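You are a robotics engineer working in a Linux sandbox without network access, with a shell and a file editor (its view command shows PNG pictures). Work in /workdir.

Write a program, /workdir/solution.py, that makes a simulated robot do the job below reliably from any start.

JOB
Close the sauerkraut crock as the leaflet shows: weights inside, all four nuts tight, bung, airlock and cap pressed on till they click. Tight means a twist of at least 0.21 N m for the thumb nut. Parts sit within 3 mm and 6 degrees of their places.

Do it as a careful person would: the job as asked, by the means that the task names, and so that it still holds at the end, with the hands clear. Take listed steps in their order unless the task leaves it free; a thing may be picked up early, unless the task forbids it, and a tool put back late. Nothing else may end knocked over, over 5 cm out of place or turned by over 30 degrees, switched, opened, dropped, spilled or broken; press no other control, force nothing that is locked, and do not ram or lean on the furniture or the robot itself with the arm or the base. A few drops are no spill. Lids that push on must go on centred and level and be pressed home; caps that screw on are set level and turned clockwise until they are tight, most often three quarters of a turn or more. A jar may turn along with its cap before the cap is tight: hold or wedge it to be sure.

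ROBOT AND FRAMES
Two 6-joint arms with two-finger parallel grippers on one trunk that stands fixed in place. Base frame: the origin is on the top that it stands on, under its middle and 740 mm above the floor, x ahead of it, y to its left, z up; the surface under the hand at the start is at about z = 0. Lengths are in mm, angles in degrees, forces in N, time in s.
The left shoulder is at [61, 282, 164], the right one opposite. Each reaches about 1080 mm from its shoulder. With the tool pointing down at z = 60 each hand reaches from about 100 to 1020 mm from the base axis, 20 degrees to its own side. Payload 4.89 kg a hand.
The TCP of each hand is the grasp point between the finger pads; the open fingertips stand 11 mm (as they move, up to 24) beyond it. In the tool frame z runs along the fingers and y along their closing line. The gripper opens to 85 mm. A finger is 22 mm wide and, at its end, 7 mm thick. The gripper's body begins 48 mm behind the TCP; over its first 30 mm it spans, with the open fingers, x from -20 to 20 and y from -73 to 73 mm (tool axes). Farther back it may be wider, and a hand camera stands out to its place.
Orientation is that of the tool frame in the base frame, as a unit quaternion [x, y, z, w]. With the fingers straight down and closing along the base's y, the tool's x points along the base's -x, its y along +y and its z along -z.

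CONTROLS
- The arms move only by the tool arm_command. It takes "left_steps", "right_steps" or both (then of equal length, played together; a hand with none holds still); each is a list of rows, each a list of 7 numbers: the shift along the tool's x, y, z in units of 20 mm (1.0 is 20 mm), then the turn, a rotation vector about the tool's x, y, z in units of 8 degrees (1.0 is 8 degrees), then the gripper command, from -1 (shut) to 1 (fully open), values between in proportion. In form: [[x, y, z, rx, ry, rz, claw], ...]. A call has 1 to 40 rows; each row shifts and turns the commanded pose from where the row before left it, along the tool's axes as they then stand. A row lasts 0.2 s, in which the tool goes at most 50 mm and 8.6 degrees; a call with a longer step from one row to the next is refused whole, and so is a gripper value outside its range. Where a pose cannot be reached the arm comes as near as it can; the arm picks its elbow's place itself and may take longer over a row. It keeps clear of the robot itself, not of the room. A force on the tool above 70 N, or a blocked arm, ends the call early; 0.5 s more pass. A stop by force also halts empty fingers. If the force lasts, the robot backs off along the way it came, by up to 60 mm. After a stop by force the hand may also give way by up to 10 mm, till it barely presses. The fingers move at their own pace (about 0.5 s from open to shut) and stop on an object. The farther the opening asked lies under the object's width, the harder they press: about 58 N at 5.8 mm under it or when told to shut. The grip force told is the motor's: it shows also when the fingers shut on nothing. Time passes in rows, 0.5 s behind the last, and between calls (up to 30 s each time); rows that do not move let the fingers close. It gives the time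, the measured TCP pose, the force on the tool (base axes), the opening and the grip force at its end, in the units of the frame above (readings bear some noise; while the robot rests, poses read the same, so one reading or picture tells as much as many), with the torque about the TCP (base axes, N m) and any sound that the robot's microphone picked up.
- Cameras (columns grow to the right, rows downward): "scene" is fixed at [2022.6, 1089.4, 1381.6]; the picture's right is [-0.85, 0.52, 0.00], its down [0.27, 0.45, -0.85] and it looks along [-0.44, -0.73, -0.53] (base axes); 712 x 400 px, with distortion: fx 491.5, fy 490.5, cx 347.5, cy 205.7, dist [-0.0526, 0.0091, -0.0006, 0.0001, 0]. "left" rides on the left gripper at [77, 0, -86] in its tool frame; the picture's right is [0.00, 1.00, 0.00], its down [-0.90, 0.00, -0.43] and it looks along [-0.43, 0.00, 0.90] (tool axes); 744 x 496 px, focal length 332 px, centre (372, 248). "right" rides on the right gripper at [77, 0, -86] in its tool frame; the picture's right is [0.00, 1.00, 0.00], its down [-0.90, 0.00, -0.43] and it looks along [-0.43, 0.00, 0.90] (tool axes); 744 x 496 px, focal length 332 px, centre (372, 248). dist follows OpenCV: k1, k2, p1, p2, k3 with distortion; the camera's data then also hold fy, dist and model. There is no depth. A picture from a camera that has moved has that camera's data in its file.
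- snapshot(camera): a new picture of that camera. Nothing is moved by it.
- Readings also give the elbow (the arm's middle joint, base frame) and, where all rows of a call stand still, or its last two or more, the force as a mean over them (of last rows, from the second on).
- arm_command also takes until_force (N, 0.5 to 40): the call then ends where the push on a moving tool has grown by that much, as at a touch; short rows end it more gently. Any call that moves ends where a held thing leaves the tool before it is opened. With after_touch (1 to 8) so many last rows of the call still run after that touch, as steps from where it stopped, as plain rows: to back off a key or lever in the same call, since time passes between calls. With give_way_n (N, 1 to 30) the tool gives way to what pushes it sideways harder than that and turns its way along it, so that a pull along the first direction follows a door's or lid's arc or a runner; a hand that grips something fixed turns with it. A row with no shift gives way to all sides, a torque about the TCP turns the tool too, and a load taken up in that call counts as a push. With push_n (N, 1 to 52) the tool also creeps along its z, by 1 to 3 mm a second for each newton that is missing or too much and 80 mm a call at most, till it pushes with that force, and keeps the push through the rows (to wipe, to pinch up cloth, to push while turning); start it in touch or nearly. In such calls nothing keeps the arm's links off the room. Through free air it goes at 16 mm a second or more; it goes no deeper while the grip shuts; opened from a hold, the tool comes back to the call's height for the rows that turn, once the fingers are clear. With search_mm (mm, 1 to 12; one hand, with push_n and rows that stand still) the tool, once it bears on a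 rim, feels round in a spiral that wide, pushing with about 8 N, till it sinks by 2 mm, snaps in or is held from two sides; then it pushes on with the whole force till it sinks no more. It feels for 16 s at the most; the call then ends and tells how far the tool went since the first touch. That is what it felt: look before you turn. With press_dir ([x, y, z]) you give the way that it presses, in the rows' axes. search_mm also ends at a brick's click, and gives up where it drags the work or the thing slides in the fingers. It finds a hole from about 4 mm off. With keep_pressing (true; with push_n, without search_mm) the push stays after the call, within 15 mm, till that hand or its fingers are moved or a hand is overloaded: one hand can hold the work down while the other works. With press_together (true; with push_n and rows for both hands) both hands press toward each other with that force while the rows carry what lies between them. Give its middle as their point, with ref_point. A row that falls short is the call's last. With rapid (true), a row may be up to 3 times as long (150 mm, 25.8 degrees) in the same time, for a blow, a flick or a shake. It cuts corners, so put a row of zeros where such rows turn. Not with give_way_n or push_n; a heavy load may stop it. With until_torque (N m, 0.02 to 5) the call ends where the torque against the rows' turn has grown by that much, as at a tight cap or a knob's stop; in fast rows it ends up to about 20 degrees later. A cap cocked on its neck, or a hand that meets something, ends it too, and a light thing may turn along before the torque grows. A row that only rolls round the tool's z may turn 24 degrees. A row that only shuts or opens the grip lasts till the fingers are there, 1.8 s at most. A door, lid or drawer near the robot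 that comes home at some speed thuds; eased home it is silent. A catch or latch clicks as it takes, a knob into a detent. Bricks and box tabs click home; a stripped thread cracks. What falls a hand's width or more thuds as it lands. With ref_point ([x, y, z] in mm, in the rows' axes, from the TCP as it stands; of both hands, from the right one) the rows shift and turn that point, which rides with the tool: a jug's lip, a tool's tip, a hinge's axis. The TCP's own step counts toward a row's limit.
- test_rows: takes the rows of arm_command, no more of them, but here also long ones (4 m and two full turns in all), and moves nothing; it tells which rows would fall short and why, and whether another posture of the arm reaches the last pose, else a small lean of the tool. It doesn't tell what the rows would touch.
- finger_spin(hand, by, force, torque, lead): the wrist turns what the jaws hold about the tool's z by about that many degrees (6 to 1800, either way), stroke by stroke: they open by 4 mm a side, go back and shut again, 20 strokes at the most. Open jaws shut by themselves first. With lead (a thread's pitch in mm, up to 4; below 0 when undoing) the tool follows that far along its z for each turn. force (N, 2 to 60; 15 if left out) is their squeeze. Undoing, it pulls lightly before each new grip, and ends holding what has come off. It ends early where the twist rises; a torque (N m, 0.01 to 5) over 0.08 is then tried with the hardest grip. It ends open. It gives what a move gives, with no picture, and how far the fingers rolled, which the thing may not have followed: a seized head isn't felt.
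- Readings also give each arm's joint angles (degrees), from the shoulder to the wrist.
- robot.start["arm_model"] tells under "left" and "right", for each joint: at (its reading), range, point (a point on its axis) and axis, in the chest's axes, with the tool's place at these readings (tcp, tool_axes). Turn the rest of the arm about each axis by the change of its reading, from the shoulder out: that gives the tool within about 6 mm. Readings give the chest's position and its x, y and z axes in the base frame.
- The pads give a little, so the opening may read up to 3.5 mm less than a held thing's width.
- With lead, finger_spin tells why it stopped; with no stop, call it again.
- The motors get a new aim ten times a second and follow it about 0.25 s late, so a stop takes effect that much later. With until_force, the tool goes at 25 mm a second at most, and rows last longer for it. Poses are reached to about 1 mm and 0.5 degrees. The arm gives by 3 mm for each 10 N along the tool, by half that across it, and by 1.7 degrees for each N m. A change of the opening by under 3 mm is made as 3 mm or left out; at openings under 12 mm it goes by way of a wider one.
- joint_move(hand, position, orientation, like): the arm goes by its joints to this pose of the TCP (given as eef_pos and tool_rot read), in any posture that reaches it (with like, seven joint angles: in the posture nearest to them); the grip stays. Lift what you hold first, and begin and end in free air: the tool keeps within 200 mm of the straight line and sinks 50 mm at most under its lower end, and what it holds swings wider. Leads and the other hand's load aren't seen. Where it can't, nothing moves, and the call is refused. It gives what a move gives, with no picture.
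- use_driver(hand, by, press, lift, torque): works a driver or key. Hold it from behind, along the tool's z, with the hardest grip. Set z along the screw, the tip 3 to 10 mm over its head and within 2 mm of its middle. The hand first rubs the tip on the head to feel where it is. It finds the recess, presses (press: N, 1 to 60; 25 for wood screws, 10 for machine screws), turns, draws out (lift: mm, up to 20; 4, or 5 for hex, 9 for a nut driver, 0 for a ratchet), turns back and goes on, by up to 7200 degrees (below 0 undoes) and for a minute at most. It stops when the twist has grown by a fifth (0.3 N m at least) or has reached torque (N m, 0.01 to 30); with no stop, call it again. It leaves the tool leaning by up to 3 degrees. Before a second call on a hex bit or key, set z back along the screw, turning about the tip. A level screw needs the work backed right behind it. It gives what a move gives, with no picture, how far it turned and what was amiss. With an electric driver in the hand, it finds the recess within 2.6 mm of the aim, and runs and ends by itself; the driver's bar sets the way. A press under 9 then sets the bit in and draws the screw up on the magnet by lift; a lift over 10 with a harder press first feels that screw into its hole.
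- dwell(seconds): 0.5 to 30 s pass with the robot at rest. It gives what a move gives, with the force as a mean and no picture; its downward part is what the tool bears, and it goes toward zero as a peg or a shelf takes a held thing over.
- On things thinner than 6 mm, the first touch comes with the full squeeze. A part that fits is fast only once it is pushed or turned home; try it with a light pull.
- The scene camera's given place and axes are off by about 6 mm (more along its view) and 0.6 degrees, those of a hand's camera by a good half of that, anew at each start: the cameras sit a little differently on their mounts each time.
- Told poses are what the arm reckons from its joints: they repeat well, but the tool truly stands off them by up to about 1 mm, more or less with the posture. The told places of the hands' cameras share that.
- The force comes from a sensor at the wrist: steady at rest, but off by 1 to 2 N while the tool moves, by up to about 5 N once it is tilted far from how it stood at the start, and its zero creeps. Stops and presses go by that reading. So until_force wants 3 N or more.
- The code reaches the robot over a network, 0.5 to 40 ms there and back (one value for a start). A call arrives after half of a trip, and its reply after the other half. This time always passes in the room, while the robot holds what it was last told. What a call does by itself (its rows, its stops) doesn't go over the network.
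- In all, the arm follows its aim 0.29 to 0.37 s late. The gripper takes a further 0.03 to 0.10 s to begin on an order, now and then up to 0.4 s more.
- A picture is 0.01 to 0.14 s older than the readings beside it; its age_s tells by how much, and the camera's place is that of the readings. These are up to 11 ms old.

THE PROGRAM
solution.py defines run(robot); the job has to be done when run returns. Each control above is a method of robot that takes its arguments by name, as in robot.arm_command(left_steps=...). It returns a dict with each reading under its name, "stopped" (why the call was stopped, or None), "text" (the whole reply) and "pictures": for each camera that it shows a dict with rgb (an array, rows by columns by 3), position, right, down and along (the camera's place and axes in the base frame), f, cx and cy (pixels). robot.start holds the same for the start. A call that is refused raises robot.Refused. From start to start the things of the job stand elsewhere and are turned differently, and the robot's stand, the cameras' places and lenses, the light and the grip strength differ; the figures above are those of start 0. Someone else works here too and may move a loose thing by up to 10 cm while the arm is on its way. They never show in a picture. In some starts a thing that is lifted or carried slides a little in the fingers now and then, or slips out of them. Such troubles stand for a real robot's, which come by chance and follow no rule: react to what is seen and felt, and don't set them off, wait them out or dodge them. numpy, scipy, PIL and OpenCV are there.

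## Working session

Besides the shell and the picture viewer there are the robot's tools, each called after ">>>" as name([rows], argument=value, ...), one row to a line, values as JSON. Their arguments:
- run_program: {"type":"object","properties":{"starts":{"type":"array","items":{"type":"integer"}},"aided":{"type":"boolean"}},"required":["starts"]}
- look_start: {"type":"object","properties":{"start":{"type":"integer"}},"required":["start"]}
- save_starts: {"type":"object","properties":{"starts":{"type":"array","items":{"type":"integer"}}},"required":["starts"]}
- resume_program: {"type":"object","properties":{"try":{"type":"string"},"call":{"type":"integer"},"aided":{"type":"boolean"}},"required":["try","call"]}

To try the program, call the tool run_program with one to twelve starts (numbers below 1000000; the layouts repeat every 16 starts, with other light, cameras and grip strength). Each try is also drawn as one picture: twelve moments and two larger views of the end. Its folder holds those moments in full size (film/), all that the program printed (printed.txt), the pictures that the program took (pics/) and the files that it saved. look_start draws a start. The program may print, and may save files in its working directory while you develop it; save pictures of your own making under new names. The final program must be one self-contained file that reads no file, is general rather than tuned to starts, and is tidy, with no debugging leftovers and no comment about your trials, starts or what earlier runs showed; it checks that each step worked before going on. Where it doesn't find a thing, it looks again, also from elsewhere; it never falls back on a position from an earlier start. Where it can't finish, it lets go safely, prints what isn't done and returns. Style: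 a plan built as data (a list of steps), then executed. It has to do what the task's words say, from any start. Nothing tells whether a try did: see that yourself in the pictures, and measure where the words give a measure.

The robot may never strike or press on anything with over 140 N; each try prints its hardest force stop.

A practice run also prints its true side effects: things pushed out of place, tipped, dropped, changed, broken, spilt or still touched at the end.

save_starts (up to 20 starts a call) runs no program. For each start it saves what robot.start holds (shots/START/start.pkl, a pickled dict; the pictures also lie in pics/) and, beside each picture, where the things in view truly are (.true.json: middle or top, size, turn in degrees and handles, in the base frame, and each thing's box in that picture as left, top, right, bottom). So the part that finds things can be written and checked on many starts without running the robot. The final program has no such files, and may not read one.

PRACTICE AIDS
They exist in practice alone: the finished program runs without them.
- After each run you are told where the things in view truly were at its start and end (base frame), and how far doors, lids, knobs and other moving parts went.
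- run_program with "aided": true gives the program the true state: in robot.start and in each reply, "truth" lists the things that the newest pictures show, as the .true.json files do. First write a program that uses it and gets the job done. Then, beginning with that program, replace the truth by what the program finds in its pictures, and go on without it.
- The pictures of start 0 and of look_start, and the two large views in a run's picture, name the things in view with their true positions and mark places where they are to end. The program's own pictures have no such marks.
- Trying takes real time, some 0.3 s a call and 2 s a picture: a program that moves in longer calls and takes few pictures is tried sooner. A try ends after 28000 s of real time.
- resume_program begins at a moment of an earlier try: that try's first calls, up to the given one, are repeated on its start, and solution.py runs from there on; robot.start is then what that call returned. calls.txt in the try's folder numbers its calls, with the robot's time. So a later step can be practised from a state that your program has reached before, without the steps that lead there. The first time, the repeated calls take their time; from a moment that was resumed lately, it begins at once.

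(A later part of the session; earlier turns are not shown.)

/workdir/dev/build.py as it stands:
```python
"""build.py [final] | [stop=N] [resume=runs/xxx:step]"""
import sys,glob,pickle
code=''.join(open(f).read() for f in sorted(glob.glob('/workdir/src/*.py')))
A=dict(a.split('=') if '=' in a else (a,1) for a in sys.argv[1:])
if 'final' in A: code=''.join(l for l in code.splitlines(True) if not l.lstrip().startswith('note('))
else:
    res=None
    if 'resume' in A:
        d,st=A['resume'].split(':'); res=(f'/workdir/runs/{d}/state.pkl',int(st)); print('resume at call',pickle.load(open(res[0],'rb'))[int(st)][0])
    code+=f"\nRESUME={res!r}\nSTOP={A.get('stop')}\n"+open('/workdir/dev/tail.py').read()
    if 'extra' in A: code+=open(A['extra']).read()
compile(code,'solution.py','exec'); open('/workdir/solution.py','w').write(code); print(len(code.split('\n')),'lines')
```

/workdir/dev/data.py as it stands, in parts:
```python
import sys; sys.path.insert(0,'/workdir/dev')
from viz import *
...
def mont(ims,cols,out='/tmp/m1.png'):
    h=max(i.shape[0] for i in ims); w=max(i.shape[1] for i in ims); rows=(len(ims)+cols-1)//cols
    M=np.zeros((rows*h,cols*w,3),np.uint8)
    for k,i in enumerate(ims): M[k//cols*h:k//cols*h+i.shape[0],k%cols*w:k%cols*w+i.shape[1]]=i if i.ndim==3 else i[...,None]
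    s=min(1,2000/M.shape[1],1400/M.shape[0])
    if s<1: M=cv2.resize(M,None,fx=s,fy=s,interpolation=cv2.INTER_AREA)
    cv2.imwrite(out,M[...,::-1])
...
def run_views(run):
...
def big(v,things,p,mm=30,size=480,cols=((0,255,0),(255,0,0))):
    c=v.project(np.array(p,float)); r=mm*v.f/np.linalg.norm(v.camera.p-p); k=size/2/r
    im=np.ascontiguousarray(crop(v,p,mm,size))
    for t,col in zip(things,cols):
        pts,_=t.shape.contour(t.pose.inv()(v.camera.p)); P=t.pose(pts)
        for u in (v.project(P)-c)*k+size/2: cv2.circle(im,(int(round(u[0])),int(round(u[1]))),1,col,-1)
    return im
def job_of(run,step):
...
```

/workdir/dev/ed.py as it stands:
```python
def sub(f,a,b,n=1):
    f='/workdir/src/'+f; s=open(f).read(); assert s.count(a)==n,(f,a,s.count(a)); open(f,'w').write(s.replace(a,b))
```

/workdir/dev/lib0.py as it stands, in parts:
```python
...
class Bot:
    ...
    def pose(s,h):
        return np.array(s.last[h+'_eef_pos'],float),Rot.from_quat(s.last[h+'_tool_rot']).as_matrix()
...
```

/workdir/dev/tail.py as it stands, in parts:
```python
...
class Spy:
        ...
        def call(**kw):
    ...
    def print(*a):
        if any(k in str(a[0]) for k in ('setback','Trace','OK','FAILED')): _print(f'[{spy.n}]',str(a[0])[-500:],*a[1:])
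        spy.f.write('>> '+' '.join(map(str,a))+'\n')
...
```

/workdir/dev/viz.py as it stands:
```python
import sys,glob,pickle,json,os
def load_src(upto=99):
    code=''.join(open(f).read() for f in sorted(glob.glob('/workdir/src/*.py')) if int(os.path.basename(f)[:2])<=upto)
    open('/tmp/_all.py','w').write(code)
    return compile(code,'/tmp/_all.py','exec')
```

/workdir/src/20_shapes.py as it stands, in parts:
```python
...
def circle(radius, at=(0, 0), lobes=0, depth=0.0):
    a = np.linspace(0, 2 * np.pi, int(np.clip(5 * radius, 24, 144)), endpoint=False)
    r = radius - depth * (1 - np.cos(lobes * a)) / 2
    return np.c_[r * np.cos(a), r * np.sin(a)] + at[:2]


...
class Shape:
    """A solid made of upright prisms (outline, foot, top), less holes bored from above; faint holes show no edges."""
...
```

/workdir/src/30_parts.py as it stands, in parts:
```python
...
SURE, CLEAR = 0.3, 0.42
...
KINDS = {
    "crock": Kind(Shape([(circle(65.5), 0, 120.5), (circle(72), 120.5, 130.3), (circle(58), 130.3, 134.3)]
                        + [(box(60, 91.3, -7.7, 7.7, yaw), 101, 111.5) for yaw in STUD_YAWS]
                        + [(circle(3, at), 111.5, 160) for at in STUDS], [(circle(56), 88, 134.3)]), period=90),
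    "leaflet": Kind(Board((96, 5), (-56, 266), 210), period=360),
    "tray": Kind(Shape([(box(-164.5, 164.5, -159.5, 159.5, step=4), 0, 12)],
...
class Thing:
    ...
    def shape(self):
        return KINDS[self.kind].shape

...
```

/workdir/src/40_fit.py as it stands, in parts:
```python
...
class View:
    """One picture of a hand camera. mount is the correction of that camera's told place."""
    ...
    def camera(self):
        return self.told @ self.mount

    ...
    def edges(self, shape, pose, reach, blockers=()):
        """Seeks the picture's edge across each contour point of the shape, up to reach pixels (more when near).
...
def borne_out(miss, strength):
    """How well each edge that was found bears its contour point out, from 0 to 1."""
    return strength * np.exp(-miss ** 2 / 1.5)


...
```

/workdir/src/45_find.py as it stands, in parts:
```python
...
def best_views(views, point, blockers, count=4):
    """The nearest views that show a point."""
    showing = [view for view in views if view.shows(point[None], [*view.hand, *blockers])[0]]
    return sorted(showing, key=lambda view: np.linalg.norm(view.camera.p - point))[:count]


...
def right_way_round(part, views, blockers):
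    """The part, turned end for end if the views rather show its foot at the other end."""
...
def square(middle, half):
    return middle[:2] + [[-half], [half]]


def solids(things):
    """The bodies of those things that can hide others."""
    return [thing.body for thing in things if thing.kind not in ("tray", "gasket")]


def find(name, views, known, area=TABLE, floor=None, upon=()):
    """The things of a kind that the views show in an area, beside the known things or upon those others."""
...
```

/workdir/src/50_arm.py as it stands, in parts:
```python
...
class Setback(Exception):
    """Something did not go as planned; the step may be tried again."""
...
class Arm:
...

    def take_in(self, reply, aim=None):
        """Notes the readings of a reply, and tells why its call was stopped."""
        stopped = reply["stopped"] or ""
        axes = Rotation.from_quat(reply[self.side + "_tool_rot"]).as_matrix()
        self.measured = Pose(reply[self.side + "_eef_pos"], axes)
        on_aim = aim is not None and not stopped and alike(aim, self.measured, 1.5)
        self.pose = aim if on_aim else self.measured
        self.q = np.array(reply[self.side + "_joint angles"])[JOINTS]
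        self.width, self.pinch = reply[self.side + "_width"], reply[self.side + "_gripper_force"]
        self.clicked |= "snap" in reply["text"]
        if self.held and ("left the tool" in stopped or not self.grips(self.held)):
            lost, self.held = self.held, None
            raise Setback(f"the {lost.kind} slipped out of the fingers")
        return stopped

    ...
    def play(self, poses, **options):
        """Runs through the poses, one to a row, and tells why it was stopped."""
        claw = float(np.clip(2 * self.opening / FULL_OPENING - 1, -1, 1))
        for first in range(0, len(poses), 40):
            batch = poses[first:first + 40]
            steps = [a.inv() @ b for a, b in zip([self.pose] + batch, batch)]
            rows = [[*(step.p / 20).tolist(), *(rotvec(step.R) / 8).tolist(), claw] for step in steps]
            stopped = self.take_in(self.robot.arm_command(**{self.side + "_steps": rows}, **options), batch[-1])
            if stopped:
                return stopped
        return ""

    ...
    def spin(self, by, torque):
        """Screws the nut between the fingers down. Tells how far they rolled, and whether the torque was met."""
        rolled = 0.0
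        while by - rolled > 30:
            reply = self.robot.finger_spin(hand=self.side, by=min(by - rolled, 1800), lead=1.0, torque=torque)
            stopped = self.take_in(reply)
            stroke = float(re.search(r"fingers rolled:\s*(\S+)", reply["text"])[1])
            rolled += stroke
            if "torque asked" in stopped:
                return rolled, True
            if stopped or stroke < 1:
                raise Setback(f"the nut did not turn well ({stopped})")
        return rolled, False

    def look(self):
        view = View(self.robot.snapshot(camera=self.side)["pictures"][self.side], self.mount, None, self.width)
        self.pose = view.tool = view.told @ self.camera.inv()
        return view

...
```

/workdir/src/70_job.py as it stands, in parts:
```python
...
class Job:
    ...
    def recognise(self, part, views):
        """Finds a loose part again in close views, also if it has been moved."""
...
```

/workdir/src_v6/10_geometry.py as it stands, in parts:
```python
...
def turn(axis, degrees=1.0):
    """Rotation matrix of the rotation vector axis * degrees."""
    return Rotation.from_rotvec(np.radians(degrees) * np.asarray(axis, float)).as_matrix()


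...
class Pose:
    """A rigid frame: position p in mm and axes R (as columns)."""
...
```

```bash
cd /workdir; cat > /tmp/e2.py <<'E'
import sys; sys.path.insert(0,'/workdir/dev')
from ed import sub
sub('50_arm.py','''    def take_in(self, reply, aim=None):
''','''    def call(self, control, **arguments):
        try:
            return getattr(self.robot, control)(**arguments)
        except self.robot.Refused as refusal:
            raise Setback(f"the robot refused a call ({refusal})") from refusal

    def take_in(self, reply, aim=None):
''')
sub('50_arm.py','''self.robot.arm_command(**{self.side + "_steps": rows}, **options)''','''self.call("arm_command", **{self.side + "_steps": rows}, **options)''')
sub('50_arm.py','''self.robot.finger_spin(hand=''','''self.call("finger_spin", hand=''')
sub('50_arm.py','''        view = View(self.robot.snapshot(camera=self.side)["pictures"][self.side], self.mount, None, self.width)
''','''        view = View(self.call("snapshot", camera=self.side)["pictures"][self.side], self.mount, None, self.width)
''')
E
python3 /tmp/e2.py; awk 'length>120 && !/note\(/ {print FILENAME":"FNR": "length": "$0}' src/*.py; grep -n "cup" runs/025_start53/trace.txt | head -40; cat dev/data.py | head -70
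```

```text
12:      T airlock cup [567.0, 453.0, 21.0] yaw -49.0 tilt 90 z [4.0, 38.0]
65:   S cup [566.3 452.6  20.8] yaw -31 tilt 90 0.58
188:      T airlock cup [565.0, 450.0, 21.0] yaw -114.0 tilt 90 z [1.0, 41.0]
258:>>    S cup [563.8 448.8  20.8] tilt 90 0.61
619:>> press the airlock cup into the bung
624:      T airlock cup [485.0, 462.0, 21.0] yaw -89.0 tilt 90 z [-2.0, 44.0]
627:>>   setback: the cup is not where it was
654:>>   cup: off by [  35.5  374.3 -185.5], tilt 90.0, turn 0.0 (0.61)
669:      T airlock cup [475.0, 457.0, 37.0] yaw -92.0 tilt 89 z [13.0, 61.0]
671:      T airlock cup [451.0, 446.0, 79.0] yaw -92.0 tilt 89 z [55.0, 103.0]
673:      T airlock cup [447.0, 104.0, 246.0] yaw -74.0 tilt 2 z [207.0, 284.0]
676:      T airlock cup [439.0, 88.0, 234.0] yaw -74.0 tilt 1 z [196.0, 272.0]
682:      T airlock cup [439.0, 87.0, 209.0] yaw -75.0 tilt 1 z [172.0, 247.0]
685:      T airlock cup [439.0, 88.0, 196.0] yaw -75.0 tilt 2 z [158.0, 234.0]
688:>>   setback: the cup does not go to its place
690:      T airlock cup [451.0, 446.0, 218.0] yaw -91.0 tilt 89 z [195.0, 242.0]
693:      T airlock cup [483.0, 462.0, 21.0] yaw -91.0 tilt 90 z [-2.0, 45.0]
695:      T airlock cup [483.0, 459.0, 21.0] yaw -90.0 tilt 90 z [-1.0, 43.0]
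724:>>   cup: off by [  33.8  371.9 -185.5], tilt 90.0, turn 0.0 (0.59)
739:      T airlock cup [472.0, 464.0, 38.0] yaw -88.0 tilt 90 z [16.0, 60.0]
741:      T airlock cup [447.0, 474.0, 79.0] yaw -88.0 tilt 90 z [58.0, 101.0]
743:      T airlock cup [447.0, 104.0, 242.0] yaw -115.0 tilt 2 z [204.0, 280.0]
751:      T airlock cup [439.0, 89.0, 213.0] yaw -116.0 tilt 2 z [175.0, 252.0]
757:      T airlock cup [438.0, 87.0, 196.0] yaw -117.0 tilt 4 z [158.0, 235.0]
760:      T airlock cup [438.0, 89.0, 196.0] yaw -114.0 tilt 0 z [158.0, 233.0]
768:>>   cup: off by [ 0.3  0.2 -1.5], tilt 0.0, turn 0.0 (0.61)
774:>>   track cup [ 0.6 -0.   0.4] (0.52) 1
788:>>   cup: off by [ 0.1 -0.  -0.7], tilt 0.0, turn 0.0 (0.61)
791:>> put the float in the cup
816:>>   track cup [-0.2 -0.1  0.4] (0.56) 1
834:>>   track cup [ 0.1 -0.1 -4.3] (0.66) 1
837:>> press the cap onto the cup
862:>>   track cup [ 0.  -0.1 -0.8] (0.63) 1
879:>>   track cup [ 0.2 -0.5 -0.7] (0.75) 1
900:>>   track cup [ 0.1 -0.5 -2.8] (0.78) 1
import sys; sys.path.insert(0,'/workdir/dev')
from viz import *
exec(load_src(int(os.environ.get('UPTO',99))))
def note(a): pass
np.set_printoptions(suppress=True,precision=1,linewidth=190)
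def views_of(LOG):
    out=[]
    for tag,side,rgb,p,R,mp,mR,tp,tR,w in LOG:
        v=View(dict(rgb=rgb,position=p,right=R[:,0],down=R[:,1],along=R[:,2],f=332.,cx=372,cy=248),Pose(mp,mR),Pose(tp,tR),w); v.tag=tag; v.side=side; out.append(v)
    return out
def survey(s):
    LOG,T=pickle.load(open(glob.glob(f'/workdir/runs/01[56]_start{16+s}/log.pkl')[0],'rb'))
    return views_of(LOG),T
def mont(ims,cols,out='/tmp/m1.png'):
    h=max(i.shape[0] for i in ims); w=max(i.shape[1] for i in ims); rows=(len(ims)+cols-1)//cols
    M=np.zeros((rows*h,cols*w,3),np.uint8)
    for k,i in enumerate(ims): M[k//cols*h:k//cols*h+i.shape[0],k%cols*w:k%cols*w+i.shape[1]]=i if i.ndim==3 else i[...,None]
    s=min(1,2000/M.shape[1],1400/M.shape[0])
    if s<1: M=cv2.resize(M,None,fx=s,fy=s,interpolation=cv2.INTER_AREA)
    cv2.imwrite(out,M[...,::-1])
def calibrated(s):
    f=f'/tmp/cache/cal{s}.pkl'
    V,T=survey(s)
    if not os.path.exists(f):
        c=[t for t in T if 'kraut' in t['name']][0]; M={}
        for side in ('left','right'):
            C=[v for v in V if v.side==side and v.tag=='cal']; m=mount_from_fingers(C[0])
            for v in C: v.mount=m
            m2,ck=calibrate(C,upright(*c['centre'][:2],0,c['yaw'])); M[side]=(m2.p,m2.R,m.p)
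            print(s,side,m.p,Pose().twist_to(m2),ck.p-c['centre'],round(ck.yaw-c['yaw'],1))
        pickle.dump(M,open(f,'wb'))
    M=pickle.load(open(f,'rb'))
    for v in V: v.mount=Pose(*M[v.side][:2]); v.rough=Pose(M[v.side][2])
    return V,T
def crop(v,p,mm=45,size=200):
    c=v.project(np.array(p,float)); r=mm*v.f/np.linalg.norm(v.camera.p-p); k=size/2/r
    return cv2.warpAffine(v.rgb,np.array([[k,0,size/2-k*c[0]],[0,k,size/2-k*c[1]]]),(size,size),flags=cv2.INTER_CUBIC)
def overlay(v,things,col=(0,255,0),im=None):
    im=v.rgb.copy() if im is None else im
    for t in things:
        pts,_=t.shape.contour(t.pose.inv()(v.camera.p)); P=t.pose(pts); P=P[v.shows(P)]
        for u in v.project(P): im[int(round(u[1])),int(round(u[0]))]=col
    return im
NAME={'kraut crock':'crock','crock leaflet':'leaflet','lid tray':'tray','airlock tray':'tray','stoneware weight':'weight','crock gasket':'gasket','crock lid':'lid','airlock cap':'cap','airlock float':'float','thumb nut':'nut','airlock cup':'cup','rubber bung':'bung'}
def run_views(run):
    out={}
    VV=pickle.load(open(f'/workdir/runs/{run}/views.pkl','rb'))
    FF=sorted(glob.glob(f'/workdir/runs/{run}/pics/*_left.png')+glob.glob(f'/workdir/runs/{run}/pics/*_right.png'),key=lambda f:int(os.path.basename(f).split('_')[0]))[-len(VV):]
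    for (n,side,told,mount,tool,w,held),f in zip(VV,FF):
        assert side in f
        def mk(f=f,told=told,mount=mount,tool=tool,w=w,held=held,side=side):
            R=told[1]; v=View(dict(rgb=cv2.imread(f)[...,::-1],position=told[0],right=R[:,0],down=R[:,1],along=R[:,2],f=332.,cx=372,cy=248),Pose(*mount),Pose(*tool),w)
            v.side=side; v.held=held and Thing(held[0],v.tool@Pose(*held[1]).inv()); return v
        mk.held=held and held[0]; out[n]=mk
    return out
def big(v,things,p,mm=30,size=480,cols=((0,255,0),(255,0,0))):
    c=v.project(np.array(p,float)); r=mm*v.f/np.linalg.norm(v.camera.p-p); k=size/2/r
    im=np.ascontiguousarray(crop(v,p,mm,size))
    for t,col in zip(things,cols):
        pts,_=t.shape.contour(t.pose.inv()(v.camera.p)); P=t.pose(pts)
        for u in (v.project(P)-c)*k+size/2: cv2.circle(im,(int(round(u[0])),int(round(u[1]))),1,col,-1)
    return im
def job_of(run,step):
    n,d=pickle.load(open(f'/workdir/runs/{run}/state.pkl','rb'))[step]
    class F: start=pickle.load(open('/workdir/shots/0/start.pkl','rb'))
    F.start.update(d['start']); job=Job(F); PL=[*WEIGHTS,GASKET,LID,*NUTS,BUNG,CUP,FLOAT,CAP]
    for a,e in zip(job.arms,d['arms']):
        a.mount,a.camera,a.opening=Pose(*e['mount']),Pose(*e['camera']),e['opening']
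        a.pose=a.measured=pointing((290,310*a.sign,650)); a.q=a.chain.posture(a.pose); a.parked=a.bulk
    job.crock=Thing('crock',Pose(*d['crock'])); job.others=[Thing(k,Pose(*p),sc) for k,p,sc in d['others']]
```

```bash
cd /workdir/dev; export OMP_NUM_THREADS=1; sed -n 615,660p ../runs/025_start53/trace.txt | cut -c1-170; cat > /tmp/t1.py <<'E'
import sys; sys.path.insert(0,'/workdir/dev')
from data import *
run='025_start53'; V=run_views(run); ns=[n for n in V if 380<=n<=388]; print(ns)
job=job_of(run,10); views=[V[n]() for n in ns[:2]]
part=[t for t in job.others if t.kind=='cup'][0]
print(part.middle)
job.recognise(part,views); print(part.pose(part.shape.bounds.mean(0)),part.pose.axis,part.score)
mont([big(v,[part],[485,462,21],70,500) for v in views],2)
E
python3 /tmp/t1.py
```

```text
>>   track lid [ 0.1 -0.3  0. ] (0.54) 1
>>   bung: off by [0.  0.  1.2], tilt 0.0, turn 0.0 (0.79)
>>   it clicked home
==== step 10 at call 381
>> press the airlock cup into the bung
>>   costs [10.8]
382 t=888.6 arm_co {'left_steps': 18} p=[493.8, 482.7, 219.5] w=85.2 g=0.1 F=[-0.5, -2.8, 1.9] 
383 snap left
384 t=894.9 arm_co {'left_steps': 28, 'until_force': 8} p=[494.4, 482.5, 81.1] w=85.2 g=0.1 F=[-0.7, -2.2, 2.3] 
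      T airlock cup [485.0, 462.0, 21.0] yaw -89.0 tilt 90 z [-2.0, 44.0]
385 snap left
>>   recognised [601.9 433.5  20.8] tilt 90 (0.29)
>>   setback: the cup is not where it was
386 t=898.6 arm_co {'left_steps': 1} p=[494.1, 482.8, 85.1] w=85.2 g=0.0 F=[-0.5, -1.8, 1.4] 
387 t=903.2 arm_co {'left_steps': 20} p=[290.6, 310.2, 651.0] w=85.2 g=0.0 F=[0.6, -0.2, -0.2] 
388 t=905.8 arm_co {'left_steps': 10} p=[419.8, 219.9, 400.0] w=85.2 g=0.1 F=[0.6, 0.5, -0.1] 
389 snap left
390 t=908.5 arm_co {'left_steps': 10} p=[550.7, 220.5, 410.1] w=85.2 g=0.0 F=[-0.1, 0.1, -0.3] 
391 snap left
392 t=911.5 arm_co {'left_steps': 12} p=[289.3, 308.8, 649.9] w=85.2 g=0.1 F=[1.1, -0.6, -0.2] 
393 t=914.1 arm_co {'right_steps': 10} p=[419.4, -219.3, 400.1] w=85.2 g=0.1 F=[-1.3, -0.6, -0.1] 
394 snap right
395 t=916.8 arm_co {'right_steps': 10} p=[548.9, -219.6, 410.9] w=85.2 g=0.1 F=[-1.1, -0.6, -0.1] 
396 snap right
397 t=919.8 arm_co {'right_steps': 12} p=[289.5, -310.4, 648.8] w=85.2 g=0.0 F=[-0.2, -0.7, 0.0] 
>>   leaflet [183.5   7.5  -0. ] -0.5 (0.79)
398 t=924.8 arm_co {'left_steps': 14} p=[323.8, 66.8, 266.2] w=85.2 g=0.1 F=[0.9, -0.9, 0.3] 
399 snap left
400 t=927.8 arm_co {'left_steps': 12} p=[403.5, 126.6, 242.7] w=85.2 g=0.0 F=[0.4, -0.6, 0.4] 
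401 snap left
402 t=931.1 arm_co {'left_steps': 13} p=[486.3, 192.7, 266.6] w=85.2 g=0.0 F=[-0.2, -1.4, 0.1] 
403 snap left
404 t=936.2 arm_co {'left_steps': 19} p=[289.0, 310.9, 649.3] w=85.2 g=0.0 F=[0.8, -0.4, -0.3] 
405 t=939.9 arm_co {'right_steps': 15} p=[337.7, 27.9, 267.4] w=85.2 g=0.1 F=[-0.4, -1.6, 0.4] 
406 snap right
407 t=942.9 arm_co {'right_steps': 12} p=[439.4, 35.1, 244.6] w=85.2 g=0.1 F=[-1.1, -0.7, 0.3] 
408 snap right
409 t=946.0 arm_co {'right_steps': 12} p=[543.4, 37.1, 267.0] w=85.2 g=0.1 F=[-0.9, -0.5, -0.1] 
410 snap right
>>   cup: off by [  35.5  374.3 -185.5], tilt 90.0, turn 0.0 (0.61)
>>   costs [16.9]
411 t=969.1 arm_co {'right_steps': 24} p=[290.3, -311.4, 651.0] w=85.2 g=0.0 F=[-0.6, -0.4, -0.1] 
412 t=972.5 arm_co {'left_steps': 14} p=[448.2, 441.3, 227.9] w=85.2 g=0.0 F=[0.7, -0.7, 1.3] 
413 snap left
414 t=978.5 arm_co {'left_steps': 27, 'until_force': 8} p=[448.2, 440.6, 94.6] w=85.2 g=0.0 F=[1.3, -0.7, 0.5] 
415 snap left
[381, 383, 385]
[555.7 453.9  20.8]
[567.1 449.1  20.8] [-0.9  0.4 -0. ] 0.6744245338721494
```

View /tmp/m1.png

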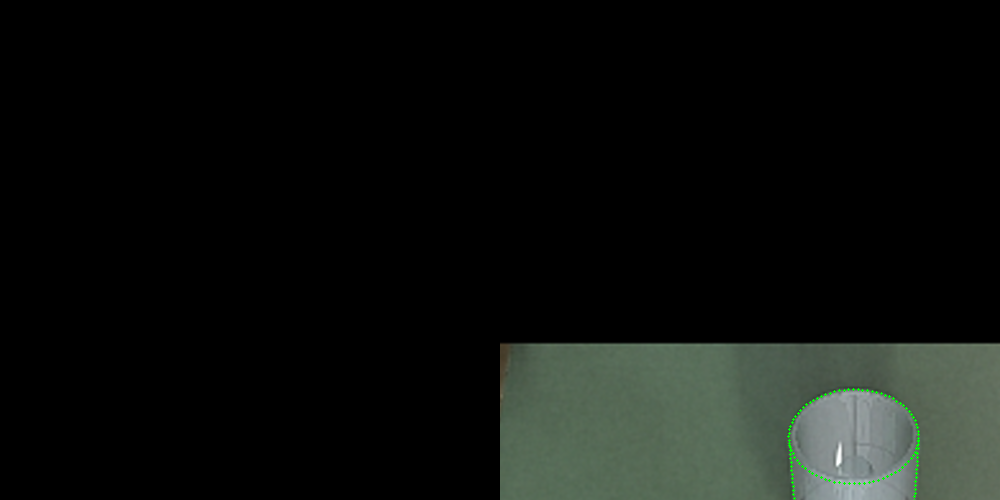

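```bash
cd /workdir/dev; export OMP_NUM_THREADS=1; sed -i 's/ns\[:2\]/ns[1:3]/; s/^mont.*/mont([overlay(v,[part]) for v in views],2)/' /tmp/t1.py; python3 /tmp/t1.py
```

```text
[381, 383, 385]
[555.7 453.9  20.8]
[461.3 462.   23.5] [ 1. -0. -0.] 0.5984081731864027
```

View /tmp/m1.png

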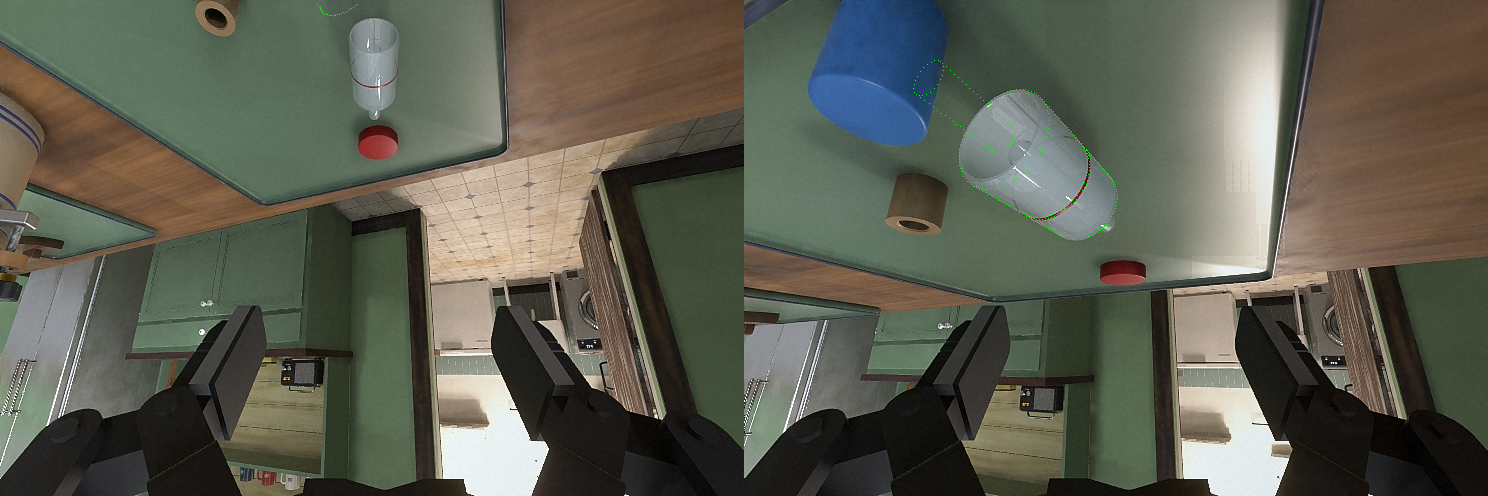

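```bash
cd /workdir/dev; export OMP_NUM_THREADS=1; cat >> /tmp/t1.py <<'E'
known=[t for t in job.stack+job.others if t is not part]; blockers=solids(known)
(radius, length), (outer, _, height) = KINDS[part.kind].foot, part.shape.bounds[1]
foot, flipped = Shape([(circle(radius), 0, length)]), part.pose @ Pose((height + int(length - 1)) * Z, turn(X, 180))
for pose in (part.pose,flipped):
    print(pose.p)
    for view in views:
        ray = view.camera.p - pose.p
        clear = (outer - radius) * -(ray @ pose.axis) + (length - 1) * np.linalg.norm(np.cross(ray, pose.axis))
        *_, miss, strength = view.edges(foot, pose, 2, [*view.hand, *blockers, (part.shape, pose)])
        support = np.sum(borne_out(miss, strength) - SURE) / (len(miss) + 6)
        print('  ',len(miss),round(support,2),np.clip(clear * view.f / (ray @ ray) - 1.4, 0, 1.5))
print(right_way_round(part,views,blockers).pose.axis)
print(best_views(views,part.middle,blockers))
for t in find('cup',views,known,square(np.array([555,454,20.]),140)): print(t.pose.p,t.pose.axis,t.score)
E
python3 /tmp/t1.py
```

```text
[381, 383, 385]
[555.7 453.9  20.8]
[461.3 462.   23.5] [ 1. -0. -0.] 0.5984081731864027
[423.4 463.2  25.3]
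   0 0.0 1.5
   62 -0.2 1.5
[521.2 460.   20.6]
   36 -0.14 1.5
   15 -0.12 1.5
[ 1. -0. -0.]
[<data.View object at 0x7fa86ddc5e00>]
[524.8 460.3  20.9] [-1.  0.  0.] 0.6846955742041432
[618.8 425.9  20.5] [-0.9  0.4  0.1] 0.34657570499595924
[554.3 523.2  20.8] [-1.  0. -0.] 0.26564392730452996
[607.3 518.2 102. ] [-0.  0. -1.] 0.20013318329632654
[631.5 559.5  20.8] [-0. -1. -0.] 0.19196483520008922
```

```bash
cd /workdir; python3 dev/build.py
```

```text
1808 lines
```

>>> run_program(starts=[64,66,67,69,71,73,74,76,77,79], aided=true)

```text
start 64: the program ran to its end; ended at 1754 s after 588 calls; force stops 0; side effects: none; picture: runs/026_start64/film.png
truly, at the start (base frame, mm): kraut crock middle [522.0, 48.0, 81.0], turned 89.0 degrees; stoneware weight middle [460.0, -96.0, 22.0], turned 26.0 degrees; stoneware weight middle [639.0, -316.0, 22.0], turned 90.0 degrees; crock gasket middle [482.0, -297.0, 16.0], turned 90.0 degrees; crock lid middle [618.0, -151.0, 19.0], turned 90.0 degrees; airlock float middle [446.0, 423.0, 20.0], turned -143.0 degrees; thumb nut middle [654.0, 282.0, 14.0], turned -9.0 degrees; thumb nut middle [401.0, 55.0, 10.0], turned 144.0 degrees; thumb nut middle [646.0, 4.0, 10.0], turned -59.0 degrees; thumb nut middle [546.0, 277.0, 14.0], turned -44.0 degrees; rubber bung middle [445.0, 202.0, 16.0], turned 22.0 degrees; airlock cup middle [531.0, 345.0, 21.0], turned -153.0 degrees; airlock cap middle [647.0, 381.0, 10.0], turned 90.0 degrees; lid tray middle [552.0, -225.0, 6.0], turned 90.0 degrees; airlock tray middle [557.0, 342.0, 13.0], turned 90.0 degrees; crock leaflet middle [201.0, 47.0, 133.0], turned 96.0 degrees
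truly, at the end (base frame, mm): kraut crock middle [522.0, 48.0, 81.0], turned 86.0 degrees; crock gasket middle [521.0, 47.0, 133.0], turned 124.0 degrees; crock lid middle [522.0, 47.0, 152.0], turned 86.0 degrees; thumb nut middle [585.0, 103.0, 159.0], turned -49.0 degrees; thumb nut middle [577.0, -15.0, 159.0], turned 134.0 degrees; thumb nut middle [459.0, -8.0, 159.0], turned -171.0 degrees; thumb nut middle [466.0, 111.0, 159.0], turned -141.0 degrees; rubber bung middle [522.0, 47.0, 166.0], turned 41.0 degrees; airlock cup middle [522.0, 47.0, 195.0], turned 137.0 degrees; airlock cap middle [522.0, 47.0, 229.0], turned 73.0 degrees
[482]   setback: the fingers missed the float
[588] OK sim 1754 real 2769 calls 588

start 66: the program ran to its end; ended at 1844 s after 598 calls; force stops 0; side effects: none; picture: runs/026_start66/film.png
truly, at the start (base frame, mm): kraut crock middle [510.0, 16.0, 81.0], turned 9.0 degrees; stoneware weight middle [450.0, -192.0, 22.0], turned 166.0 degrees; stoneware weight middle [657.0, -347.0, 22.0], turned 94.0 degrees; crock gasket middle [498.0, -341.0, 16.0], turned 94.0 degrees; crock lid middle [622.0, -184.0, 19.0], turned 94.0 degrees; airlock float middle [567.0, 252.0, 20.0], turned 121.0 degrees; thumb nut middle [649.0, 89.0, 10.0], turned 102.0 degrees; thumb nut middle [638.0, 218.0, 14.0], turned -174.0 degrees; thumb nut middle [555.0, 169.0, 14.0], turned -163.0 degrees; thumb nut middle [630.0, 398.0, 14.0], turned 3.0 degrees; rubber bung middle [353.0, 200.0, 12.0], turned -51.0 degrees; airlock cup middle [466.0, 376.0, 21.0], turned -37.0 degrees; airlock cap middle [665.0, 343.0, 10.0], turned 88.0 degrees; lid tray middle [563.0, -264.0, 6.0], turned 94.0 degrees; airlock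 tray middle [574.0, 306.0, 13.0], turned 88.0 degrees
truly, at the end (base frame, mm): kraut crock middle [509.0, 16.0, 81.0], turned 10.0 degrees; crock gasket middle [509.0, 16.0, 133.0], turned 130.0 degrees; crock lid middle [509.0, 16.0, 152.0], turned 100.0 degrees; thumb nut middle [441.0, 64.0, 159.0], turned 103.0 degrees; thumb nut middle [460.0, -53.0, 159.0], turned 117.0 degrees; thumb nut middle [558.0, 84.0, 159.0], turned -153.0 degrees; thumb nut middle [578.0, -33.0, 159.0], turned -76.0 degrees; rubber bung middle [509.0, 16.0, 166.0], turned -72.0 degrees; airlock cup middle [509.0, 16.0, 195.0], turned 46.0 degrees; airlock cap middle [509.0, 16.0, 229.0], turned 68.0 degrees
[226]   setback: the nut sits badly in the fingers
[598] OK sim 1844 real 2972 calls 598

start 67: the program ran to its end; ended at 1631 s after 536 calls; force stops 0; side effects: none; picture: runs/026_start67/film.png
truly, at the start (base frame, mm): kraut crock middle [533.0, -10.0, 81.0], turned 95.0 degrees; stoneware weight middle [452.0, -209.0, 22.0], turned 96.0 degrees; stoneware weight middle [662.0, -372.0, 22.0], turned 96.0 degrees; crock gasket middle [503.0, -371.0, 16.0], turned 96.0 degrees; crock lid middle [621.0, -210.0, 19.0], turned 96.0 degrees; airlock float middle [583.0, 369.0, 20.0], turned -72.0 degrees; thumb nut middle [439.0, 105.0, 14.0], turned -167.0 degrees; thumb nut middle [412.0, -63.0, 10.0], turned -146.0 degrees; thumb nut middle [642.0, 201.0, 14.0], turned 146.0 degrees; thumb nut middle [515.0, 322.0, 14.0], turned -88.0 degrees; rubber bung middle [438.0, 159.0, 16.0], turned 160.0 degrees; airlock cup middle [427.0, 267.0, 21.0], turned -135.0 degrees; airlock cap middle [633.0, 294.0, 10.0], turned 90.0 degrees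; lid tray middle [565.0, -292.0, 6.0], turned 96.0 degrees; airlock tray middle [543.0, 255.0, 13.0], turned 90.0 degrees
truly, at the end (base frame, mm): kraut crock middle [528.0, -20.0, 81.0], turned 91.0 degrees; crock gasket middle [528.0, -20.0, 133.0], turned 121.0 degrees; crock lid middle [527.0, -20.0, 152.0], turned 90.0 degrees; airlock float middle [527.0, -19.0, 211.0], turned -122.0 degrees; thumb nut middle [468.0, 39.0, 159.0], turned 161.0 degrees; thumb nut middle [588.0, -78.0, 159.0], turned 163.0 degrees; thumb nut middle [469.0, -80.0, 159.0], turned 107.0 degrees; thumb nut middle [587.0, 40.0, 159.0], turned -160.0 degrees; rubber bung middle [527.0, -20.0, 166.0], turned 145.0 degrees; airlock cup middle [527.0, -20.0, 195.0], turned 124.0 degrees; airlock cap middle [527.0, -20.0, 229.0], turned 58.0 degrees
[536] OK sim 1631 real 2698 calls 536

start 69: the program ran to its end; ended at 1672 s after 553 calls; force stops 0; side effects: none; picture: runs/026_start69/film.png
truly, at the start (base frame, mm): kraut crock middle [439.0, 87.0, 81.0], turned 2.0 degrees; stoneware weight middle [457.0, -96.0, 22.0], turned 90.0 degrees; stoneware weight middle [646.0, -282.0, 22.0], turned 90.0 degrees; crock gasket middle [489.0, -263.0, 16.0], turned 90.0 degrees; crock lid middle [624.0, -117.0, 19.0], turned 90.0 degrees; airlock float middle [418.0, 454.0, 20.0], turned 117.0 degrees; thumb nut middle [641.0, 173.0, 10.0], turned 115.0 degrees; thumb nut middle [510.0, 235.0, 14.0], turned 117.0 degrees; thumb nut middle [493.0, 292.0, 14.0], turned -167.0 degrees; thumb nut middle [422.0, 335.0, 14.0], turned -24.0 degrees; rubber bung middle [366.0, 399.0, 14.0], turned 92.0 degrees; airlock cup middle [567.0, 453.0, 21.0],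 turned -49.0 degrees; airlock cap middle [649.0, 417.0, 10.0], turned 88.0 degrees; lid tray middle [559.0, -192.0, 6.0], turned 90.0 degrees; airlock tray middle [557.0, 380.0, 13.0], turned 88.0 degrees; crock leaflet middle [182.0, 44.0, 133.0], turned 90.0 degrees
truly, at the end (base frame, mm): kraut crock middle [434.0, 78.0, 81.0], turned -3.0 degrees; crock gasket middle [434.0, 78.0, 133.0], turned 127.0 degrees; crock lid middle [434.0, 78.0, 152.0], turned 87.0 degrees; thumb nut middle [490.0, 16.0, 159.0], turned 91.0 degrees; thumb nut middle [372.0, 22.0, 159.0], turned 48.0 degrees; thumb nut middle [497.0, 135.0, 159.0], turned 117.0 degrees; thumb nut middle [378.0, 141.0, 159.0], turned -80.0 degrees; rubber bung middle [434.0, 78.0, 166.0], turned 58.0 degrees; airlock cup middle [434.0, 78.0, 195.0], turned 46.0 degrees; airlock cap middle [434.0, 78.0, 229.0], turned 23.0 degrees
[553] OK sim 1672 real 2682 calls 553

start 71: the program ran to its end; ended at 1764 s after 572 calls; force stops 0; side effects: none; picture: runs/026_start71/film.png
truly, at the start (base frame, mm): kraut crock middle [565.0, 174.0, 81.0], turned 91.0 degrees; stoneware weight middle [465.0, -27.0, 22.0], turned 174.0 degrees; stoneware weight middle [665.0, -236.0, 22.0], turned 92.0 degrees; crock gasket middle [507.0, -223.0, 16.0], turned 92.0 degrees; crock lid middle [637.0, -72.0, 19.0], turned 92.0 degrees; airlock float middle [406.0, 494.0, 20.0], turned 25.0 degrees; thumb nut middle [596.0, 323.0, 14.0], turned -93.0 degrees; thumb nut middle [645.0, 367.0, 14.0], turned 17.0 degrees; thumb nut middle [543.0, 318.0, 14.0], turned -19.0 degrees; thumb nut middle [544.0, 434.0, 14.0], turned 19.0 degrees; rubber bung middle [405.0, 345.0, 16.0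], turned -80.0 degrees; airlock cup middle [413.0, 422.0, 21.0], turned 132.0 degrees; airlock cap middle [641.0, 484.0, 10.0], turned 89.0 degrees; lid tray middle [575.0, -149.0, 6.0], turned 92.0 degrees; airlock tray middle [550.0, 445.0, 13.0], turned 89.0 degrees; crock leaflet middle [182.0, 40.0, 133.0], turned 83.0 degrees
truly, at the end (base frame, mm): kraut crock middle [564.0, 176.0, 81.0], turned 86.0 degrees; crock gasket middle [564.0, 176.0, 133.0], turned 110.0 degrees; crock lid middle [563.0, 176.0, 152.0], turned 85.0 degrees; airlock float middle [562.0, 178.0, 211.0], turned -92.0 degrees; thumb nut middle [618.0, 113.0, 159.0], turned -112.0 degrees; thumb nut middle [500.0, 122.0, 159.0], turned -49.0 degrees; thumb nut middle [509.0, 240.0, 159.0], turned -20.0 degrees; thumb nut middle [627.0, 231.0, 159.0], turned -113.0 degrees; rubber bung middle [563.0, 176.0, 166.0], turned -156.0 degrees; airlock cup middle [563.0, 176.0, 195.0], turned 168.0 degrees; airlock cap middle [563.0, 176.0, 229.0], turned 85.0 degrees
[110]   setback: the fingers missed the lid
[572] OK sim 1764 real 2822 calls 572

start 73: the program ran to its end; ended at 1683 s after 552 calls; force stops 0; side effects: none; picture: runs/026_start73/film.png
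truly, at the start (base frame, mm): kraut crock middle [422.0, 87.0, 81.0], turned 94.0 degrees; stoneware weight middle [453.0, -145.0, 22.0], turned 94.0 degrees; stoneware weight middle [657.0, -314.0, 22.0], turned 94.0 degrees; crock gasket middle [499.0, -309.0, 16.0], turned 94.0 degrees; crock lid middle [622.0, -151.0, 19.0], turned 94.0 degrees; airlock float middle [430.0, 345.0, 20.0], turned -171.0 degrees; thumb nut middle [474.0, 204.0, 14.0], turned -96.0 degrees; thumb nut middle [588.0, 172.0, 13.0], turned -152.0 degrees; thumb nut middle [528.0, 221.0, 14.0], turned -36.0 degrees; thumb nut middle [459.0, 446.0, 14.0], turned -106.0 degrees; rubber bung middle [378.0, 305.0, 12.0], turned 67.0 degrees; airlock cup middle [537.0, 466.0, 21.0], turned -88.0 degrees; airlock cap middle [640.0, 395.0, 10.0], turned 90.0 degrees; crock leaflet middle [201.0, 101.0, 133.0], turned 96.0 degrees; airlock tray middle [550.0, 355.0, 13.0], turned 90.0 degrees
truly, at the end (base frame, mm): kraut crock middle [421.0, 86.0, 81.0], turned 93.0 degrees; crock gasket middle [420.0, 86.0, 133.0], turned 140.0 degrees; crock lid middle [421.0, 85.0, 152.0], turned 92.0 degrees; airlock float middle [420.0, 86.0, 211.0], turned 157.0 degrees; thumb nut middle [483.0, 29.0, 159.0], turned -97.0 degrees; thumb nut middle [478.0, 148.0, 159.0], turned -105.0 degrees; thumb nut middle [359.0, 143.0, 159.0], turned -4.0 degrees; thumb nut middle [364.0, 24.0, 159.0], turned -168.0 degrees; rubber bung middle [421.0, 85.0, 166.0], turned 28.0 degrees; airlock cup middle [421.0, 85.0, 195.0], turned 127.0 degrees; airlock cap middle [421.0, 85.0, 229.0], turned 16.0 degrees
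[552] OK sim 1683 real 2757 calls 552

start 74: the program ran to its end; ended at 1885 s after 624 calls; force stops 0; side effects: none; picture: runs/026_start74/film.png
truly, at the start (base frame, mm): kraut crock middle [446.0, -52.0, 81.0], turned -168.0 degrees; stoneware weight middle [437.0, -284.0, 22.0], turned 6.0 degrees; stoneware weight middle [646.0, -429.0, 22.0], turned 97.0 degrees; crock gasket middle [488.0, -429.0, 16.0], turned 97.0 degrees; crock lid middle [605.0, -268.0, 19.0], turned 97.0 degrees; airlock float middle [437.0, 238.0, 20.0], turned -176.0 degrees; thumb nut middle [503.0, 116.0, 14.0], turned -163.0 degrees; thumb nut middle [412.0, 65.0, 10.0], turned -97.0 degrees; thumb nut middle [631.0, 191.0, 14.0], turned -2.0 degrees; thumb nut middle [574.0, 364.0, 14.0], turned 90.0 degrees; rubber bung middle [416.0, 122.0, 16.0], turned -83.0 degrees; airlock cup middle [498.0, 341.0, 21.0], turned 47.0 degrees; airlock cap middle [640.0, 295.0, 10.0], turned 90.0 degrees; lid tray middle [549.0, -350.0, 6.0], turned 97.0 degrees; airlock tray middle [550.0, 255.0, 13.0], turned 90.0 degrees; crock leaflet middle [214.0, -18.0, 133.0], turned 94.0 degrees
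truly, at the end (base frame, mm): kraut crock middle [446.0, -51.0, 81.0], turned -169.0 degrees; crock gasket middle [446.0, -51.0, 133.0], turned 137.0 degrees; crock lid middle [445.0, -50.0, 152.0], turned 102.0 degrees; thumb nut middle [399.0, -121.0, 159.0], turned 147.0 degrees; thumb nut middle [515.0, -97.0, 159.0], turned -68.0 degrees; thumb nut middle [376.0, -4.0, 159.0], turned -70.0 degrees; thumb nut middle [492.0, 19.0, 159.0], turned 57.0 degrees; rubber bung middle [445.0, -50.0, 166.0], turned -103.0 degrees; airlock cup middle [445.0, -50.0, 195.0], turned 151.0 degrees; airlock cap middle [445.0, -50.0, 229.0], turned 85.0 degrees
[139]   setback: the nut sits badly in the fingers
[186]   setback: the nut sits badly in the fingers
[624] OK sim 1884 real 3034 calls 624

start 76: the program ran to its end; ended at 1993 s after 640 calls; force stops 0; side effects: none; picture: runs/026_start76/film.png
truly, at the start (base frame, mm): kraut crock middle [567.0, 60.0, 81.0], turned 30.0 degrees; stoneware weight middle [460.0, -152.0, 22.0], turned 127.0 degrees; stoneware weight middle [652.0, -349.0, 22.0], turned 88.0 degrees; crock gasket middle [495.0, -326.0, 16.0], turned 88.0 degrees; crock lid middle [634.0, -183.0, 19.0], turned 88.0 degrees; airlock float middle [435.0, 336.0, 20.0], turned 66.0 degrees; thumb nut middle [482.0, 263.0, 14.0], turned -135.0 degrees; thumb nut middle [640.0, 310.0, 14.0], turned 107.0 degrees; thumb nut middle [408.0, -9.0, 10.0], turned 4.0 degrees; thumb nut middle [426.0, 277.0, 14.0], turned 59.0 degrees; rubber bung middle [376.0, 277.0, 12.0], turned -95.0 degrees; airlock cup middle [444.0, 381.0, 21.0], turned -165.0 degrees; airlock cap middle [640.0, 395.0, 10.0], turned 90.0 degrees;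 lid tray middle [567.0, -256.0, 6.0], turned 88.0 degrees; airlock tray middle [550.0, 355.0, 13.0], turned 90.0 degrees
truly, at the end (base frame, mm): kraut crock middle [562.0, 60.0, 81.0], turned 31.0 degrees; crock gasket middle [563.0, 61.0, 133.0], turned 132.0 degrees; crock lid middle [562.0, 61.0, 152.0], turned 121.0 degrees; thumb nut middle [481.0, 81.0, 159.0], turned -170.0 degrees; thumb nut middle [583.0, 142.0, 159.0], turned 49.0 degrees; thumb nut middle [542.0, -21.0, 159.0], turned 11.0 degrees; thumb nut middle [644.0, 40.0, 159.0], turned 8.0 degrees; rubber bung middle [562.0, 61.0, 166.0], turned -128.0 degrees; airlock cup middle [562.0, 61.0, 195.0], turned 80.0 degrees; airlock cap middle [562.0, 61.0, 229.0], turned 75.0 degrees
[457]   setback: the fingers met something on their way to the cup
[492]   setback: the fingers met something on their way to the cup
[640] OK sim 1992 real 3223 calls 640

start 77: the program ran to its end; ended at 1628 s after 530 calls; force stops 0; side effects: none; picture: runs/026_start77/film.png
truly, at the start (base frame, mm): kraut crock middle [496.0, 33.0, 81.0], turned 93.0 degrees; stoneware weight middle [457.0, -192.0, 22.0], turned 140.0 degrees; stoneware weight middle [631.0, -385.0, 22.0], turned 83.0 degrees; crock gasket middle [477.0, -348.0, 16.0], turned 83.0 degrees; crock lid middle [629.0, -219.0, 19.0], turned 83.0 degrees; airlock float middle [587.0, 386.0, 20.0], turned 92.0 degrees; thumb nut middle [655.0, 79.0, 10.0], turned 160.0 degrees; thumb nut middle [607.0, 182.0, 14.0], turned 145.0 degrees; thumb nut middle [641.0, -53.0, 10.0], turned 169.0 degrees; thumb nut middle [392.0, 339.0, 14.0], turned 101.0 degrees; rubber bung middle [387.0, 245.0, 16.0], turned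 23.0 degrees; airlock cup middle [534.0, 361.0, 21.0], turned -24.0 degrees; airlock cap middle [632.0, 347.0, 10.0], turned 76.0 degrees; lid tray middle [556.0, -285.0, 6.0], turned 83.0 degrees; airlock tray middle [536.0, 329.0, 13.0], turned 76.0 degrees; crock leaflet middle [203.0, 7.0, 133.0], turned 85.0 degrees
truly, at the end (base frame, mm): kraut crock middle [495.0, 34.0, 81.0], turned 92.0 degrees; crock gasket middle [494.0, 34.0, 133.0], turned 128.0 degrees; crock lid middle [494.0, 34.0, 152.0], turned 92.0 degrees; thumb nut middle [552.0, 95.0, 159.0], turned 142.0 degrees; thumb nut middle [437.0, -28.0, 159.0], turned 175.0 degrees; thumb nut middle [433.0, 91.0, 159.0], turned 158.0 degrees; thumb nut middle [556.0, -24.0, 159.0], turned 44.0 degrees; rubber bung middle [494.0, 34.0, 166.0], turned 14.0 degrees; airlock cup middle [494.0, 34.0, 195.0], turned 50.0 degrees; airlock cap middle [494.0, 34.0, 229.0], turned 42.0 degrees
[530] OK sim 1628 real 2682 calls 530

start 79: the program ran to its end; ended at 1771 s after 563 calls; force stops 0; side effects: none; picture: runs/026_start79/film.png
truly, at the start (base frame, mm): kraut crock middle [471.0, -36.0, 81.0], turned 61.0 degrees; stoneware weight middle [457.0, -225.0, 22.0], turned 89.0 degrees; stoneware weight middle [645.0, -413.0, 22.0], turned 89.0 degrees; crock gasket middle [487.0, -393.0, 16.0], turned 89.0 degrees; crock lid middle [625.0, -248.0, 19.0], turned 89.0 degrees; airlock float middle [518.0, 193.0, 20.0], turned 11.0 degrees; thumb nut middle [637.0, -76.0, 10.0], turned 0.0 degrees; thumb nut middle [654.0, 158.0, 14.0], turned -20.0 degrees; thumb nut middle [522.0, 102.0, 15.0], turned -57.0 degrees; thumb nut middle [416.0, 186.0, 14.0], turned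 73.0 degrees; rubber bung middle [470.0, 165.0, 16.0], turned 90.0 degrees; airlock cup middle [459.0, 353.0, 21.0], turned -27.0 degrees; airlock cap middle [640.0, 295.0, 10.0], turned 90.0 degrees; lid tray middle [558.0, -322.0, 6.0], turned 89.0 degrees; airlock tray middle [550.0, 255.0, 13.0], turned 90.0 degrees
truly, at the end (base frame, mm): kraut crock middle [470.0, -37.0, 81.0], turned 59.0 degrees; crock gasket middle [470.0, -38.0, 133.0], turned 117.0 degrees; crock lid middle [470.0, -38.0, 152.0], turned 149.0 degrees; thumb nut middle [491.0, -119.0, 159.0], turned -8.0 degrees; thumb nut middle [449.0, 44.0, 159.0], turned -103.0 degrees; thumb nut middle [551.0, -17.0, 159.0], turned -150.0 degrees; thumb nut middle [389.0, -58.0, 159.0], turned 43.0 degrees; rubber bung middle [470.0, -38.0, 166.0], turned 51.0 degrees; airlock cup middle [470.0, -38.0, 195.0], turned -73.0 degrees; airlock cap middle [470.0, -38.0, 229.0], turned 31.0 degrees
[127]   setback: the nut is not where it was
[563] OK sim 1771 real 2858 calls 563
```

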